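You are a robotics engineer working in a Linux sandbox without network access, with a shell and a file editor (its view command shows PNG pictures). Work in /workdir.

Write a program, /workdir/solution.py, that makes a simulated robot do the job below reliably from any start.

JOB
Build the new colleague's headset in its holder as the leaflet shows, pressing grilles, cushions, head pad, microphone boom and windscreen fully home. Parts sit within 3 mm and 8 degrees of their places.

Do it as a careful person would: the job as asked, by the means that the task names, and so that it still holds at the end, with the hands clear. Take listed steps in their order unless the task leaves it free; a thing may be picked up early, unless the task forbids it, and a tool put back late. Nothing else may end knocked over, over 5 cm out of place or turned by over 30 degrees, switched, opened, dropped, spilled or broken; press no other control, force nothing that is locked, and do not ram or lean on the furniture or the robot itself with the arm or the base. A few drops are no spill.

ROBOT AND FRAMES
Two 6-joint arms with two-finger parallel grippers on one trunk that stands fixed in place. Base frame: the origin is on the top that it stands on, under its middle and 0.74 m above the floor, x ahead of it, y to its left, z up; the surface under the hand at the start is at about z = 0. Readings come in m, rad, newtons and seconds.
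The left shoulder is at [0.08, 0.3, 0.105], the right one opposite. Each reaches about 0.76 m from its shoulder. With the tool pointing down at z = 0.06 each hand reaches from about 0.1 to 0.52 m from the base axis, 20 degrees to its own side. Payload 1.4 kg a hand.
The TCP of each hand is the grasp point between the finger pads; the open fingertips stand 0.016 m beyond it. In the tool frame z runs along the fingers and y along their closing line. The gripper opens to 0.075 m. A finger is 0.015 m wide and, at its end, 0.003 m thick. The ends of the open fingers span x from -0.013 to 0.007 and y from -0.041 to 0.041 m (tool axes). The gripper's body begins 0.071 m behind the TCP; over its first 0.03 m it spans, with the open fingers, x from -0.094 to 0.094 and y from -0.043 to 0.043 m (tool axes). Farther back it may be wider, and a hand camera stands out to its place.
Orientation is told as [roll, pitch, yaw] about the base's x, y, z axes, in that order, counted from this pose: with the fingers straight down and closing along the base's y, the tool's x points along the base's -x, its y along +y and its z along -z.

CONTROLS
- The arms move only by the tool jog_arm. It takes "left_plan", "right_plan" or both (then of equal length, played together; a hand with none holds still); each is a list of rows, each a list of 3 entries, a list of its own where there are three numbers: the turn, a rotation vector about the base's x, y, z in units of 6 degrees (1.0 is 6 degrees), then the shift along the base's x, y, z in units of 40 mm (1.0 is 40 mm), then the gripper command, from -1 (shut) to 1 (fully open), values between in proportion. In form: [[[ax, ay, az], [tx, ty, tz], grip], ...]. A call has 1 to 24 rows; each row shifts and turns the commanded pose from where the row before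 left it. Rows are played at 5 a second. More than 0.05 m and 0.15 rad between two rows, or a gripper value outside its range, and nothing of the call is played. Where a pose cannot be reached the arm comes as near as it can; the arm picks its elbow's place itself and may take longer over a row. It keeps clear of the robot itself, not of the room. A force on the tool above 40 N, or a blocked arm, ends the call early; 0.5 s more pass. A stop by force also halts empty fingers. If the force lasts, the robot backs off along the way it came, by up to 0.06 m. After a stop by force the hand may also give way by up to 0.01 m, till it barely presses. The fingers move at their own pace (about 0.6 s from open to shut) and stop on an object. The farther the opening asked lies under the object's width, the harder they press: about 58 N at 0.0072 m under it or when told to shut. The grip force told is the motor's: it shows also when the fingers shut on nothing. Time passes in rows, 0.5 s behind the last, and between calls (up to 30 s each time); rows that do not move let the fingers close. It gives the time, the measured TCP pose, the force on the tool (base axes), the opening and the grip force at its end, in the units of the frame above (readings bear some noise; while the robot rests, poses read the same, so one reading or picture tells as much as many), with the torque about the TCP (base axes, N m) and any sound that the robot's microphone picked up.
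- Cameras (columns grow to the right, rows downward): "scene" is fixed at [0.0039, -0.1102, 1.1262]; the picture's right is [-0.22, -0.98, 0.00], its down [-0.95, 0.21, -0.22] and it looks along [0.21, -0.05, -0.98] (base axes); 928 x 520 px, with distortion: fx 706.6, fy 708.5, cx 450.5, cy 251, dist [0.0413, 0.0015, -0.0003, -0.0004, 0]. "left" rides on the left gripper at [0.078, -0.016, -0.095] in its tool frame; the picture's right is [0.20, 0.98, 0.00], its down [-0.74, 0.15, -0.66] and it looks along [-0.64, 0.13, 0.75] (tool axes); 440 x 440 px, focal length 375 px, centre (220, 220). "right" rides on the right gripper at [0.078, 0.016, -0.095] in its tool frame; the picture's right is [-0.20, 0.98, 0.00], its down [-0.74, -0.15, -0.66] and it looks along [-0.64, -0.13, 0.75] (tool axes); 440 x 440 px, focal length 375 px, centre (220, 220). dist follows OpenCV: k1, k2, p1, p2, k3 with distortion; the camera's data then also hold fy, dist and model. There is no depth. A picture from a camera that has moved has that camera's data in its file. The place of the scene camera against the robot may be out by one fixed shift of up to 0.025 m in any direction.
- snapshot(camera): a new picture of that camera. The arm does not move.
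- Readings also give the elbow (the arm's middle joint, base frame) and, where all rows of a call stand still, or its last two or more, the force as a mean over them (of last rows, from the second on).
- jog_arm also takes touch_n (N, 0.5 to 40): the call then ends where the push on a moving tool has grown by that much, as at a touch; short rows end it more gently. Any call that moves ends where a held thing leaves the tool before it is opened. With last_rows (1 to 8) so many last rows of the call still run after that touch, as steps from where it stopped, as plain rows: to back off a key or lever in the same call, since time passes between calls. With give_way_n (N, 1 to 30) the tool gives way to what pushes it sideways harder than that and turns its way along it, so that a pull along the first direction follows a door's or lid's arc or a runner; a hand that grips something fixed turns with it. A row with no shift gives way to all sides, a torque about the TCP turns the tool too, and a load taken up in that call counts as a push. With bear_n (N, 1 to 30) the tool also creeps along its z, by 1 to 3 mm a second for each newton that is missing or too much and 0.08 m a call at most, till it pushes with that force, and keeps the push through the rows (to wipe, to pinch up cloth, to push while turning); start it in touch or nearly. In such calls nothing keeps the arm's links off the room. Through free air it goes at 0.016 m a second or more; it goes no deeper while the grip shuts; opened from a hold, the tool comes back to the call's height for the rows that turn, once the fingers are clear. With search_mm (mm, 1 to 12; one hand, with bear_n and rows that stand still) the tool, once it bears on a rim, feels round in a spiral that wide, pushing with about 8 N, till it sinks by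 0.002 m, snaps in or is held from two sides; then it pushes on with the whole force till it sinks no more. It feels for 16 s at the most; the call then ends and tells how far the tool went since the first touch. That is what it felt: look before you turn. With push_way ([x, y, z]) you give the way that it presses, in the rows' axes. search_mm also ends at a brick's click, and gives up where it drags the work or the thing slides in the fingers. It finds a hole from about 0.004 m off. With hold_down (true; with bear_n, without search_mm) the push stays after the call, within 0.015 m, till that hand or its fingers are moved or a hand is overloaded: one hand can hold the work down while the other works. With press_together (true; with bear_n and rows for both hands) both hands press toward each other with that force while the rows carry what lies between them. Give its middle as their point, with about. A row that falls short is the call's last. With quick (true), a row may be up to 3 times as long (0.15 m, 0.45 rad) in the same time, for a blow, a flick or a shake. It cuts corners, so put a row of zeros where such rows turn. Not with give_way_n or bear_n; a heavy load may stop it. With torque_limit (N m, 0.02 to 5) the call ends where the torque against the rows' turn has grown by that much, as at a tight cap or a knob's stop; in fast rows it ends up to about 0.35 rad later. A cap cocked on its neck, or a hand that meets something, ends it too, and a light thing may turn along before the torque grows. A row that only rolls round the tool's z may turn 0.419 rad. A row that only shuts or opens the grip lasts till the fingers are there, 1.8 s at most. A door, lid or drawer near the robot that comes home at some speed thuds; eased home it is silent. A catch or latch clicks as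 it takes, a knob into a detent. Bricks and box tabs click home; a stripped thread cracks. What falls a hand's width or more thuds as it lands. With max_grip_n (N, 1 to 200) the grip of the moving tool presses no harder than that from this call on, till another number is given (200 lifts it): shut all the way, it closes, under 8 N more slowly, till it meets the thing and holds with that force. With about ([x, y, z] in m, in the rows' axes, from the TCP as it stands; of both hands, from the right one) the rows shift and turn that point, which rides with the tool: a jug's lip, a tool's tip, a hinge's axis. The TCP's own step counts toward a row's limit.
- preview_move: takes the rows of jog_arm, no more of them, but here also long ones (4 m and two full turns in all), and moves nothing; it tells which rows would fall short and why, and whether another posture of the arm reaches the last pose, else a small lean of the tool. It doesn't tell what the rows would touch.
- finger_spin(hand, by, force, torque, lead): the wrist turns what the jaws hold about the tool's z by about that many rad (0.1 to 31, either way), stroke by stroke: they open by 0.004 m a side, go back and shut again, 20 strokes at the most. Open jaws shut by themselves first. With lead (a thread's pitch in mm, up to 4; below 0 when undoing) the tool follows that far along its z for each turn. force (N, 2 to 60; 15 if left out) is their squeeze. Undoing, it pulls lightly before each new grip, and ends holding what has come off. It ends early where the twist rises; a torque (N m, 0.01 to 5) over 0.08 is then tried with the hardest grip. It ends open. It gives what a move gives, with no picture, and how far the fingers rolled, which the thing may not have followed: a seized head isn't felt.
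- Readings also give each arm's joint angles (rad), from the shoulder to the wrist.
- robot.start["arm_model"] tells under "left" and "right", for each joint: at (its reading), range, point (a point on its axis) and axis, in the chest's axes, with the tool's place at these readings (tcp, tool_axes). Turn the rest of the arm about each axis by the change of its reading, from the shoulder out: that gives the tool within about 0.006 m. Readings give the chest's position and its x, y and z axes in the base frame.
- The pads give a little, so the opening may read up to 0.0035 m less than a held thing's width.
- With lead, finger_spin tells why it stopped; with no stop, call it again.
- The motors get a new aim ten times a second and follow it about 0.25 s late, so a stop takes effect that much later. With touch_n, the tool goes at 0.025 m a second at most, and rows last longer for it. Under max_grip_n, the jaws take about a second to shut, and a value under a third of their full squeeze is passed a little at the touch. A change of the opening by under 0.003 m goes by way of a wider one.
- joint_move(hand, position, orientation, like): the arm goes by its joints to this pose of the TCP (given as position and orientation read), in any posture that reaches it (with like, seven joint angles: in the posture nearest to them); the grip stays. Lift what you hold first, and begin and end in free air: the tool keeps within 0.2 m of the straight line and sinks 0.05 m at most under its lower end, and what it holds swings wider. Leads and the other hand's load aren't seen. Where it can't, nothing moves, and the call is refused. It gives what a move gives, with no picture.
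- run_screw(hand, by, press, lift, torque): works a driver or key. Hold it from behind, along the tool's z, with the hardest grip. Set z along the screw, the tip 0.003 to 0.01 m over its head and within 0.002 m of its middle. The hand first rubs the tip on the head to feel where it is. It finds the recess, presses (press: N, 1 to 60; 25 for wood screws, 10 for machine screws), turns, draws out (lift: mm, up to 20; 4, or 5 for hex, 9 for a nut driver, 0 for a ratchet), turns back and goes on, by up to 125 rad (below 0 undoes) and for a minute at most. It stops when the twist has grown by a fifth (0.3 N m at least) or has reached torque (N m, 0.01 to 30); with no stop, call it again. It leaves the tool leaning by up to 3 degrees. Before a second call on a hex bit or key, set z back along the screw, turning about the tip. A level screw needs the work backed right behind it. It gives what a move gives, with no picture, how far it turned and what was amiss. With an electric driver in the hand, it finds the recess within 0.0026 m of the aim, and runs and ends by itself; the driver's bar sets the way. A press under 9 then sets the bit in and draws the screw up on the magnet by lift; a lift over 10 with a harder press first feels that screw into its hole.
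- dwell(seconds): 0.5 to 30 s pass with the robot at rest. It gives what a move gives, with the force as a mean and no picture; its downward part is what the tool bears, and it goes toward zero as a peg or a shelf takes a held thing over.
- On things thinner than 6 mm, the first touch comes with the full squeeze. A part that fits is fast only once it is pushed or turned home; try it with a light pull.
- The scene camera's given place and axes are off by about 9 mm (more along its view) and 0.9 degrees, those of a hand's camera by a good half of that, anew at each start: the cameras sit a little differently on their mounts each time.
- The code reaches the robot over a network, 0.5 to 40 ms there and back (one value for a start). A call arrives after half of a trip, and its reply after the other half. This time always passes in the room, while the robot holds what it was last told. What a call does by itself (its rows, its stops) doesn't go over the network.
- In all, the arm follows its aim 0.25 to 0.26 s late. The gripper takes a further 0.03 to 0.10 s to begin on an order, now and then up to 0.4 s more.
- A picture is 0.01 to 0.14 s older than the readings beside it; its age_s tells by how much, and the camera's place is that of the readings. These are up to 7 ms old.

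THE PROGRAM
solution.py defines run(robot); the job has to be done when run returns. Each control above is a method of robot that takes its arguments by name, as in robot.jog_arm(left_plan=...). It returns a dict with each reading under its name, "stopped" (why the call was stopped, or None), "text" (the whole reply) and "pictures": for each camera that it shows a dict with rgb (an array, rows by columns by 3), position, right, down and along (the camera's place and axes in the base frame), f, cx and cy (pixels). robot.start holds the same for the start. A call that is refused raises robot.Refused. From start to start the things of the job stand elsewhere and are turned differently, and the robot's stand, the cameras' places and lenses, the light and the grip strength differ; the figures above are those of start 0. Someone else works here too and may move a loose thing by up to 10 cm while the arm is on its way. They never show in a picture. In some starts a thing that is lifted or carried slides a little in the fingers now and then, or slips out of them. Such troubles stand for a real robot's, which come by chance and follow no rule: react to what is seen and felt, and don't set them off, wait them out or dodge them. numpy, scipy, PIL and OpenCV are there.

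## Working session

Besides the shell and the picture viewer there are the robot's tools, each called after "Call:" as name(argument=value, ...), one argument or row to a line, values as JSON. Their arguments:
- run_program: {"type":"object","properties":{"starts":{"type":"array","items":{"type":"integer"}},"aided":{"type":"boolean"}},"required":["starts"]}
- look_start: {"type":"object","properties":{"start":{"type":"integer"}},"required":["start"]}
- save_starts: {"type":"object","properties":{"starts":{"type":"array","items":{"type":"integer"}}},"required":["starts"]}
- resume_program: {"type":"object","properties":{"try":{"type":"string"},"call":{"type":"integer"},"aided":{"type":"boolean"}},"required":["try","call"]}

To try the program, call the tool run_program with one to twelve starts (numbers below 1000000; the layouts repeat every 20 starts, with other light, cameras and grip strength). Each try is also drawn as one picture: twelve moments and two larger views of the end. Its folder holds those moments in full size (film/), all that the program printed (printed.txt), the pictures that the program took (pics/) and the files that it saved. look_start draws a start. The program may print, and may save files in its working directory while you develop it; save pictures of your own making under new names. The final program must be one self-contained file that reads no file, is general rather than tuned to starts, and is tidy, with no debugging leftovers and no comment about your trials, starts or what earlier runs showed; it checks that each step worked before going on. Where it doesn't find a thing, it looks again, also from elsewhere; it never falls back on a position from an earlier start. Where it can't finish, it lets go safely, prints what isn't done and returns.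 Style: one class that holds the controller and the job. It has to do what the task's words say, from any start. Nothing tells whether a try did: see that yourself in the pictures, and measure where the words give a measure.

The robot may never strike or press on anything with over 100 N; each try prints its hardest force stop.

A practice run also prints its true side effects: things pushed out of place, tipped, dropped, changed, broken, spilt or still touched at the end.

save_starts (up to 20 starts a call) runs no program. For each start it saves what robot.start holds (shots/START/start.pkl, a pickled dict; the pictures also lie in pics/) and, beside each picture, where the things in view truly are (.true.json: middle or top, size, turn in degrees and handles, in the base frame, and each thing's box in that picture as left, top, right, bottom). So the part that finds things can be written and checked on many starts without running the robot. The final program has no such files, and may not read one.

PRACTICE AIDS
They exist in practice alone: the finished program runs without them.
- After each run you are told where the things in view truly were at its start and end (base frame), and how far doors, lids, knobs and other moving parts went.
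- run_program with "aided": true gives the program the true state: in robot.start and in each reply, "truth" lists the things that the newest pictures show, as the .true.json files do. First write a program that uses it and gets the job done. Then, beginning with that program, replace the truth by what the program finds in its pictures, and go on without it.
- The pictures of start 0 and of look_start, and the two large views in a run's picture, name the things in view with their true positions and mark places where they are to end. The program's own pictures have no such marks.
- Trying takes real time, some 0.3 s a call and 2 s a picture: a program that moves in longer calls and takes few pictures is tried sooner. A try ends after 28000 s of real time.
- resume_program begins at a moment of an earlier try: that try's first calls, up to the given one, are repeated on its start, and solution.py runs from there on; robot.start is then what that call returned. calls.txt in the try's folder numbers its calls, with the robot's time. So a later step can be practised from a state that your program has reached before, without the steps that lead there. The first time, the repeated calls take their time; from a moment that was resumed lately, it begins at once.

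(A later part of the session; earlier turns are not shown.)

```bash
cd /workdir && ls && wc -l src/*.py && cat src/1_geometry.py src/2_shapes.py
```

```text
__pycache__
aims.py
ba.py
ba0.py
ba_band.py
ba_boom.py
ba_views.py
calls.py
collect.py
dev.py
devrun.py
devview.py
exp.py
explib.py
feas.py
finger.pkl
fitfinger.py
fitholder.py
fitparts.py
gr.py
headset.py
holder.pkl
kin.py
lastpics.py
mk.sh
parts.pkl
pics
pics.py
poses0.pkl
prev.py
rectv.py
rep.py
replay.py
runs
shim.py
shots
show.py
solution.py
src
start0
survtest.py
t.py
tools.py
tr.sh
v
vis.py
  118 src/1_geometry.py
  241 src/2_shapes.py
  230 src/3_pictures.py
  309 src/4_control.py
  154 src/5_seeing.py
  251 src/6_handling.py
   91 src/7_building.py
    4 src/9_run.py
 1398 total
"""Builds the headset in its holder, step by step as the leaflet shows."""
from types import SimpleNamespace as Record

import cv2
import numpy as np
from scipy.sparse.csgraph import dijkstra
from scipy.spatial.transform import Rotation

MM = 1e-3
DEG = np.pi / 180
UP = np.array([0.0, 0.0, 1.0])
DOWN = np.diag([-1.0, 1.0, -1.0, 1.0])


# ---------------------------------------------------------------- poses (4 x 4, also stacked)

def pose(p=(0, 0, 0), R=np.eye(3)):
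    p = np.asarray(p, float)
    T = np.zeros(np.broadcast_shapes(p.shape[:-1], R.shape[:-2]) + (4, 4))
    T[..., :3, :3], T[..., :3, 3], T[..., 3, 3] = R, p, 1
    return T


def turn(vector):
    vector = np.array(vector, float)
    return Rotation.from_rotvec(vector.reshape(-1, 3)).as_matrix().reshape(vector.shape + (3,))


def spun(axis, angles):
    return pose(R=turn(np.multiply.outer(angles, np.eye(3)[axis])))


def flat(x, y, yaw=0.0, z=0.0):
    return pose(np.stack(np.broadcast_arrays(x, y, z), -1)) @ spun(2, yaw)


def heading(T):
    return np.arctan2(T[..., 1, 0], T[..., 0, 0])


def inverse(T):
    R = np.swapaxes(T[..., :3, :3], -1, -2)
    return pose(-(R @ T[..., :3, 3:])[..., 0], R)


def carry(T, points):
    return np.asarray(points, float) @ np.swapaxes(T[..., :3, :3], -1, -2) + T[..., None, :3, 3]


def shifted(T, way):
    return pose(T[..., :3, 3] + way, T[..., :3, :3])


def nudge(T, step):
    """T shifted by step[:3] and turned about its own origin by step[3:], in the outer axes."""
    return pose(T[..., :3, 3] + step[..., :3], turn(step[..., 3:]) @ T[..., :3, :3])


def step_between(A, B):
    R = B[..., :3, :3] @ np.swapaxes(A[..., :3, :3], -1, -2)
    vector = Rotation.from_matrix(R.reshape(-1, 3, 3)).as_rotvec().reshape(R.shape[:-1])
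    return np.concatenate([B[..., :3, 3] - A[..., :3, 3], vector], -1)


def distance(A, B):
    return np.linalg.norm(A[..., :3, 3] - B[..., :3, 3], axis=-1)


def spread(shift, angle):
    """The covariance of a nudge with these deviations along and about the three axes."""
    return np.diag(np.square(np.r_[np.broadcast_to(shift, 3), np.broadcast_to(angle, 3)]))


# ---------------------------------------------------------------- kinematics

JOINTS = [0, 1, 3, 4, 5, 6]
SHOULDER_OFFSET, WRIST_OFFSET, WRIST = 0.02, 0.0739, (-0.0441, 0.0, -0.1663)


def arm_model(given, chest):
    axis = np.array(given["axis"])[JOINTS]
    return Record(at=np.array(given["at"])[JOINTS], limits=np.array(given["range"])[JOINTS],
                  point=np.array(given["point"])[JOINTS] + chest, axis=axis / np.linalg.norm(axis, axis=1)[:, None],
                  tool=pose(np.add(given["tcp"], chest), Rotation.from_matrix(given["tool_axes"]).as_matrix().T))


def forward(model, q):
    """The tool's pose, a point on each joint's axis and the Jacobian at these joint angles."""
    R, t, points, axes = np.eye(3), np.zeros(np.shape(q)[:-1] + (3,)), [], []
    for point, axis, angle in zip(model.point, model.axis, np.moveaxis(q - model.at, -1, 0)):
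        K = np.cross(np.eye(3), axis)
        points.append(R @ point + t)
        R = R @ (np.eye(3) + np.multiply.outer(np.sin(angle), K) + np.multiply.outer(1 - np.cos(angle), K @ K))
        axes.append(R @ axis)
        t = points[-1] - R @ point
    tool, points, axes = pose(t, R) @ model.tool, np.stack(points, -2), np.stack(axes, -2)
    jacobian = np.concatenate([np.cross(axes, tool[..., None, :3, 3] - points), axes], -1)
    return Record(tool=tool, points=points, axes=axes, jacobian=np.swapaxes(jacobian, -1, -2))


def backward(model, T, offsets=0.0):
    """Joint readings for tool poses, and how far they stay from the joints' limits (below 0: out of reach)."""
    upper, fore = np.diff(model.point[1:4], axis=0)
    crook = model.at[1] + model.at[2] - np.arctan2(np.hypot(*fore[:2]), fore[2])
    upper, fore = np.linalg.norm(upper), np.linalg.norm(fore)
    mirror = np.diag([1, np.sign(model.axis[0, 2]), 1, 1])
    T = mirror @ shifted(T, -np.r_[model.point[0, :2], model.point[1, 2]]) @ mirror
    x, y, z = np.moveaxis(carry(T, [WRIST])[..., 0, :], -1, 0)
    yaw = np.arctan2(y, x)
    R = spun(2, -yaw) @ T
    pitch = np.arctan2(R[..., 0, 2], R[..., 2, 2]) % (2 * np.pi)
    r, z = np.hypot(x, y) - SHOULDER_OFFSET - WRIST_OFFSET * np.sin(pitch), z - WRIST_OFFSET * np.cos(pitch)
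    bend = np.arccos(np.clip((r * r + z * z - upper ** 2 - fore ** 2) / (2 * upper * fore), -1, 1))
    shoulder = np.arctan2(r, z) - np.arctan2(fore * np.sin(bend), upper + fore * np.cos(bend))
    q = np.stack([yaw, shoulder, bend + crook, pitch - shoulder - bend - crook,
                  np.arccos(np.clip(R[..., 1, 2], -1, 1)), np.arctan2(R[..., 1, 0], R[..., 1, 1])], -1) - offsets
    room = np.minimum(q - model.limits[:, 0], model.limits[:, 1] - q).min(-1)
    return q, np.minimum(room, (bend - 0.2) / 2)


# ---------------------------------------------------------------- shapes (given in mm)

# A tone is the mix of log red, green and blue that is higher inside a piece than around it.
TONES = {"dark": (-.4, -.4, -.4), "light": (.4, .4, .4), "warm": (2, 0, -2), "green": (-1, 2, -1),
         "blue": (-1.5, 0, 1.5), "red": (1.5, -1.5, 0), "orange": (1, 0, -1), "any": (0, 0, 0)}


def piece(points, tone, layer, facing=None):
    """A convex piece. Pieces of one layer merge, a higher layer hides a lower one. With facing
    (a direction and a cosine) it shows only from that side."""
    return Record(points=np.asarray(points, float) * MM, tone=tone, layer=layer, facing=facing)


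def placed(shape, T, lift=0):
    return [Record(points=carry(T, p.points), tone=p.tone, layer=p.layer + lift,
                   facing=p.facing and (T[:3, :3] @ p.facing[0], p.facing[1])) for p in shape]


def box(xs, ys, zs):
    return np.array([(x, y, z) for x in xs for y in ys for z in zs], float)


def rounded_box(xs, ys, zs, radius):
    sides = box(*[(-1, 1)] * 3)
    ways = box(*[(0, 1)] * 3)[1:]
    return np.vstack([box(xs, ys, zs) + sides * radius * (way / np.linalg.norm(way) - 1) for way in ways])


def lathe(profile, centre=(0, 0, 0), axis=2, sides=48):
    """The rings (radius, height) of a round body."""
    a = np.arange(sides) * 2 * np.pi / sides
    rings = [np.c_[r * np.cos(a), r * np.sin(a), np.full(sides, h)] for r, h in profile]
    return np.roll(np.vstack(rings), axis - 2, axis=1) + centre


def ring(radius, z=0, centre=(0, 0, 0), count=12):
    return lathe([(radius, z)], centre, sides=count)


def finger_shape(opening):
    tip = [(6, .1, 16), (-6, .1, 16), (6.2, 2.9, 16), (-6, 2, 16)]
    mid = [(7.2, 0, -11), (6.4, 7.6, -11), (-28.5, .7, -11), (-28.5, 3, -11)]
    top = [(10, 1, -38), (6.9, 18.5, -38), (-52.5, 2.7, -38), (-52.5, 10, -38)]
    root = [(14, 0, -52), (14, 21, -52), (-90, 0, -52), (-90, 10, -52)]
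    return [piece((np.array(points) + (0, opening / 2 / MM, 0)) * (1, side, 1), tone, 1)
            for side in (-1, 1) for points, tone in ((tip + mid, "dark"), (mid + top, "dark"), (top + root, None))]


# The holder's frame has its origin on the table midway between the cups; x points to the band's top.
CUP = 50
BAND = np.array([(35.4, 58.2), (53.9, 69), (78.1, 77), (103.4, 80.1), (117.4, 78), (131.9, 70.8),
                 (144.3, 58.2), (150.9, 43.8), (152.7, 30.3)])
BAND = np.r_[BAND, BAND[::-1] * (1, -1)]
PLATE_SHAPE = [piece(rounded_box((-35.7, 169.3), (-99.8, 99.8), (0, 30), 2.5), "warm", 1)]


def frame_shape():
    """The headset's band and the socket for the boom."""
    shape = [piece(box((-46.6, -25), (CUP - 7.5, CUP + 7.5), (31.1, 43.5)), "dark", 2),
             piece(lathe([(3, -46.6)], (0, CUP, 37), axis=0, sides=24), "light", 3, ((-1, 0, 0), 0.2))]
    for a, b in zip(BAND, BAND[1:]):
        across = (b - a)[::-1] * (1, -1) * 2.3 / np.linalg.norm(b - a)
        shape.append(piece([(*(p + k * across), z) for p in (a, b) for k in (-1, 1) for z in (30.4, 51.4)], "dark", 2))
    return shape


def cup_shape(side, depth):
    """A cup; depth counts the parts in it, which hide more and more of it."""
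    shape = [piece(lathe([(28.8, 30), (28.8, 44.3)]), "dark", 2), piece(lathe([(25.5, 44), (25.5, 50)]), "dark", 2)]
    if depth < 3:
        shape += [piece(lathe([(25.5, 50)]), "light", 3), piece(lathe([(22.3, 50)]), "dark", 4)]
        for T in spun(2, np.arange(45, 360, 90) * DEG):
            shape += [piece(carry(T, box((18.4, 22.6), (-2.6, 2.6), (50,))), "light", 7),
                      piece(carry(T, box((15.9, 18.4), (-2.6, 2.6), (46,))), "light", 6)]
    if depth < 2:
        x, y = (8.4, 12.4) if side > 0 else (6.9, 12.9)
        for k in (-1, 1):
            shape += [piece(box((k * x, k * (x + 3)), (-8, 8), (36.9,)), "light", 5, ((.3 * k, 0, .95), 0.8)),
                      piece(box((-5, 5), (k * y, k * (y + 3)), (36.9,)), "light", 5, ((0, .3 * k, .95), 0.8))]
        shape.append(piece(ring(3, 34.2, count=16), "green" if side > 0 else "blue", 5, (UP, 0.7)))
    return placed(shape, pose((0, side * CUP * MM, 0)))


def grille_shape():
    holes = np.vstack([ring(4.71 * k, 0, count=max(6 * k, 1)) for k in range(4)])
    return [piece(lathe([(25.6, 0), (25.5, 8.5), (23.7, 10)]), "any", 1)] + [
        piece(ring(1.24, 10, hole, 10), "dark", 2, (UP, 0.2)) for hole in holes]


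def line(xs, y, z):
    return box(np.linspace(*xs, 6), np.atleast_1d(y), (z,))


HOLDER_MARKS = [("pale", box((60, 90, 120), (-35, 0, 35), (30,))),
                ("dark", np.r_[ring(22, 46, (0, CUP, 0), 8), ring(22, 46, (0, -CUP, 0), 8)]),
                ("thing", line((-25, 155), (-90, 90), 30)), ("pale", box((-25, -10, 5, 20), (-8, 8), (30,))),
                ("near dark", np.c_[BAND, np.full(len(BAND), 42)]),
                ("not thing", np.r_[line((-25, 155), (-125, 125), 0), box((-65,), (-80, -40, 0, 80), (0,))])]

# The leaflet's frame has its origin at the middle of its lower edge; x points behind it.
LEAFLET_FACE = spun(1, 30 * DEG)
LEAFLET_SHAPE = [piece(carry(LEAFLET_FACE, box((0, 2), (-210, 210), (0, 305))), "any", 1)]
LEAFLET_MARKS = [(colour, carry(LEAFLET_FACE, box((0,), ys, zs))) for colour, ys, zs in (
    ("pale", np.linspace(-150, 150, 6), (20, 45, 100, 200)), ("pale", (-195,), (15, 40, 70, 110, 170, 240)),
    ("pale", (195,), (15, 40, 70, 110, 170, 240)), ("not pale", (-228, 228), (10, 30, 60, 100, 150)))]
LEAFLET_MARKS.append(("table", box((-18,), (-200, -175, -150, -125, 125, 150, 175, 200), (0,))))


PADS, TIPS = np.array([0, 0, 0.012]), np.array([0, 0, 0.016])
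RAKE_TILTS = np.radians([-30, 0, 20, 32, 42, 49, 54, 58])
TILTS = np.radians([0, 8, -8, 16, -16, 24, -24, 31])


def part_kind(name, size, shape, marks, pinch, width, yaws=(0,), spins=(0,), sides=(0,), lying=False):
    """A kind of part. Its frame lies at the middle of its foot, or on its axis (x) where it lies on its side.
    marks: the colours that give it away; pinch: where the fingers' ends take it; width: how wide it is there;
    yaws: the turns that look different; spins: the turns about its axis that change nothing;
    sides: the turns of the hand from which it may be taken."""
    size = np.array(size) * MM
    raised = np.outer(4 * np.cos(TILTS) + 6 * abs(np.sin(TILTS)) - 4, UP)
    grips = pose((pinch + raised) * MM) @ spun(2, np.radians(sides))[:, None] @ spun(1, -TILTS) @ DOWN @ pose(-PADS)
    return Record(name=name, size=size, shape=shape, marks=marks, grips=grips.reshape(-1, 4, 4), width=width * MM,
                  wide=min(width + 22, 75) * MM, ajar=(width + 7) * MM,
                  yaws=np.radians(yaws), spins=spun(0 if lying else 2, np.radians(spins)), lying=lying,
                  round=size[0] == size[1], rest=size[2] / 2 * lying, nose=size * (lying / 2, 0, 0),
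                  middle=pose((0, 0, size[2] / 2 * (not lying))))


ANY_TURN, HALF_TURN, ANY_ROLL = range(0, 360, 10), (0, 180), range(-50, 51, 10)
BOARD = part_kind(
    "radio board", (24, 16, 11),
    [piece(box((-12, 12), (-8, 8), (0, 1.7)), "green", 1), piece(box((-7.5, 7.5), (-6, 6), (1.7, 11)), "green", 1),
     piece(box((-7.5, 7.5), (-6, 6), (11,)), "light", 2)],
    [("green", ring(4, 8)), ("table", ring(24))], (-2, 0, 8.5), 12, range(0, 180, 20), HALF_TURN)
BATTERY = part_kind(
    "battery", (25, 13, 11), [piece(rounded_box((-12.5, 12.5), (-6.5, 6.5), (0, 11), 1.5), "blue", 1)],
    [("blue", ring(4, 7)), ("table", ring(24))], (-2, 0, 8.5), 13, range(0, 180, 20), HALF_TURN)
SPEAKER = part_kind(
    "speaker", (36, 36, 11),
    [piece(lathe([(18, .9), (18, 9.3), (17.5, 11)]), "any", 1), piece(ring(15.6, 11.2, count=48), "orange", 2)],
    [("orange", np.r_[ring(6, 11), ring(12, 11)]), ("not orange", ring(20, 11)), ("table", ring(31))],
    (0, 0, 8.5), 36, spins=ANY_TURN)
GRILLE = part_kind(
    "grille", (51, 51, 10), grille_shape(),
    [("grey", ring(20, 10)), ("table", ring(37)), ("thing", ring(8, 10)), ("not orange", ring(8, 10))],
    (0, 0, 7), 51, range(0, 60, 15), ANY_TURN)
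CUSHION = part_kind(
    "cushion", (58, 58, 26), [piece(lathe([(28.7, 0), (29, 4), (29, 18), (28.3, 22), (25.7, 25), (22, 26)]), "dark", 1)],
    [("dark", ring(22, 20)), ("table", ring(47)), ("not dark", ring(36))], (0, 0, 11), 58, spins=ANY_TURN)
PAD = part_kind(
    "head pad", (52, 23, 24),
    [piece(box((-25.2, 25.2), (-.5, 11.5), (21.5, 24)), "any", 2), piece(box((-25.2, 25.2), (8.4, 11.5), (1, 24)), "any", 2),
     piece(rounded_box((-26, 26), (-11.5, 2.6), (0, 23.6), 3.6), "red", 2)],
    [("red", line((-20, 20), -6, 22)), ("not red", line((-20, 20), 6, 24)), ("thing", line((-20, 20), 6, 24)),
     ("table", np.r_[line((-24, 24), (-30, 30), 0), box((-42, 42), (-8, 8), (0,))])], (0, 0, 12), 23, ANY_TURN, sides=HALF_TURN)
BOOM = part_kind(
    "microphone boom", (129, 12, 12),
    [piece(lathe([(1.7, 50.4), (1.7, 61.3), (0.6, 63.7)], axis=0, sides=16), "warm", 1),
     piece(lathe([(3.8, 22.4), (5.9, 26.2), (5.9, 50.4)], axis=0, sides=24), "dark", 2),
     piece(lathe([(3.1, -43.3), (3.1, 22.4)], axis=0, sides=16), "warm", 2),
     piece(lathe([(4.1, -66.4), (6, -64), (6, -46.3), (4, -43.3)], axis=0, sides=24), "warm", 2)],
    [("dark", line((29, 47), 0, 0)), ("table", line((-60, 50), (-17, 17), -3)), ("near thing", line((-60, 10), 0, 0)),
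     ("not dark", line((-60, -44), 0, 2)), ("table", box((-78, 76), (-4, 4), (-3,)))],
    (34, 0, 0), 12, range(0, 360, 5), ANY_ROLL, HALF_TURN, lying=True)
WINDSCREEN = part_kind(
    "windscreen", (30, 23, 23),
    [piece(lathe([(3.2, -15), (6.8, -13), (9.4, -10), (10.8, -6), (11.2, -1), (10.8, 5), (10.5, 10), (8.8, 14.2)],
                 axis=0, sides=32), "orange", 1),
     piece(lathe([(6, 14.2)], axis=0, sides=24), "dark", 2, ((1, 0, 0), 0.25))],
    [("orange", ring(6, 2)), ("not orange", ring(20)), ("table", ring(29, -8))],
    (0, 0, -2), 22.5, range(0, 360, 30), ANY_ROLL, HALF_TURN, lying=True)
KINDS = (BOARD, BATTERY, SPEAKER, GRILLE, CUSHION, PAD, BOOM, WINDSCREEN)


def step(kind, x, y, z, stroke, yaw=0, way=-UP, snaps=True):
    """A part's seat in the holder's frame, the length (mm) and way of its insertion, and the most force (N) for it."""
    return Record(kind=kind, seat=flat(x * MM, y * MM, yaw * DEG, z * MM), stroke=stroke * MM, way=np.array(way, float),
                  snaps=snaps, force=21 if snaps else 6)


STEPS = [step(BOARD, 0, CUP, 34, 3, 90, snaps=False), step(BATTERY, 0, -CUP, 34, 3, 90, snaps=False),
         *[step(SPEAKER, 0, y, 46, 4, snaps=False) for y in (CUP, -CUP)],
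         *[step(GRILLE, 0, y, 50, 7) for y in (CUP, -CUP)],
         *[step(CUSHION, 0, y, 44.3, 16) for y in (CUP, -CUP)],
         step(PAD, 147.2, 0, 32, 19.5, -90),
         step(BOOM, -97.2, CUP, 37, 13.5, way=(1, 0, 0)),
         step(WINDSCREEN, -159, CUP, 37, 20, way=(1, 0, 0))]


# ---------------------------------------------------------------- room taken by things

def solid(T, size, rounding=0.0):
    """A box around T whose upright edges are rounded."""
    return Record(back=inverse(T), half=np.array(size) / 2 - (rounding, rounding, 0), rounding=rounding)


def part_solid(kind, T):
    return solid(T @ kind.middle, kind.size, kind.size[0] / 2 * kind.round)


def gaps(solids, points):
    """The distance of each point from the nearest solid."""
    least = np.full(points.shape[:-1], 1.0)
    for s in solids:
        x, y, z = np.moveaxis(abs(points @ s.back[:3, :3].T + s.back[:3, 3]) - s.half, -1, 0)
        side = np.hypot(np.maximum(x, 0), np.maximum(y, 0)) + np.minimum(np.maximum(x, y), 0) - s.rounding
        least = np.minimum(least, np.hypot(np.maximum(side, 0), np.maximum(z, 0)) + np.minimum(np.maximum(side, z), 0))
    return least


def hand_balls(side, opening):
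    """Balls (x, y, z, radius) in the tool's frame: those of the fingers, and those of the rest of the hand."""
    finger = np.array([(4.5, 1.5, 14.5, 1.5), (-4.5, 1.5, 14.5, 1.5), (4, 2.7, 3, 2.8), (-6, 2, 3, 2), (-15, 1.5, 3, 1.5),
                       (3, 3.8, -11, 3.8), (-12, 3, -11, 3), (-26, 1.7, -11, 1.7), (2, 6.5, -26, 6.5), (-18, 4, -26, 4.5),
                       (-37, 4, -26, 3), (0, 10, -45, 10), (-28, 8, -45, 8), (-54, 6, -45, 6)]) * MM + (0, opening / 2, 0, 0)
    body = [(x, y, -78, 22) for x in (-78, -44, -10) for y in (-24, 24)]
    body += [(78, 16 * side, -95, 27), (35, 8 * side, -112, 14), (-44, 0, -120, 40), (-44, 0, -165, 40)]
    return np.r_[finger, finger * (1, -1, 1, 1)], np.array(body) * MM


def link_balls(points):
    """Balls along an arm's links, from the foot to the wrist, given the points on its joints' axes."""
    centres = [points[..., a, :] * (1 - t) + points[..., a + 1, :] * t
               for a, ts in ((0, (-0.7, 0)), (1, (0, 0.2, 0.4, 0.6, 0.8)), (2, (0, 0.25, 0.5, 0.75)), (3, (0, 1))) for t in ts]
    return np.stack(centres, -2), np.array([42, 48, 52, 35, 35, 35, 40, 50, 45, 42, 42, 45, 42]) * MM


def arm_balls(model, side, q):
    """Centres and radii of the balls that make up a whole arm, the fingers as one."""
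    state, body = forward(model, q), np.r_[hand_balls(side, 0)[1], [(-0.015, 0, -0.025, 0.05)]]
    links, radii = link_balls(state.points)
    return np.r_[links, carry(state.tool, body[:, :3])], np.r_[radii, body[:, 3]]


def part_balls(kind):
    radius = kind.size[1:].min() / 2
    spans = [np.linspace(-1, 1, int(np.ceil(half / radius))) * (half - radius) for half in kind.size / 2]
    centres = carry(kind.middle, box(*spans))
    return np.c_[centres, np.full(len(centres), radius)]
```

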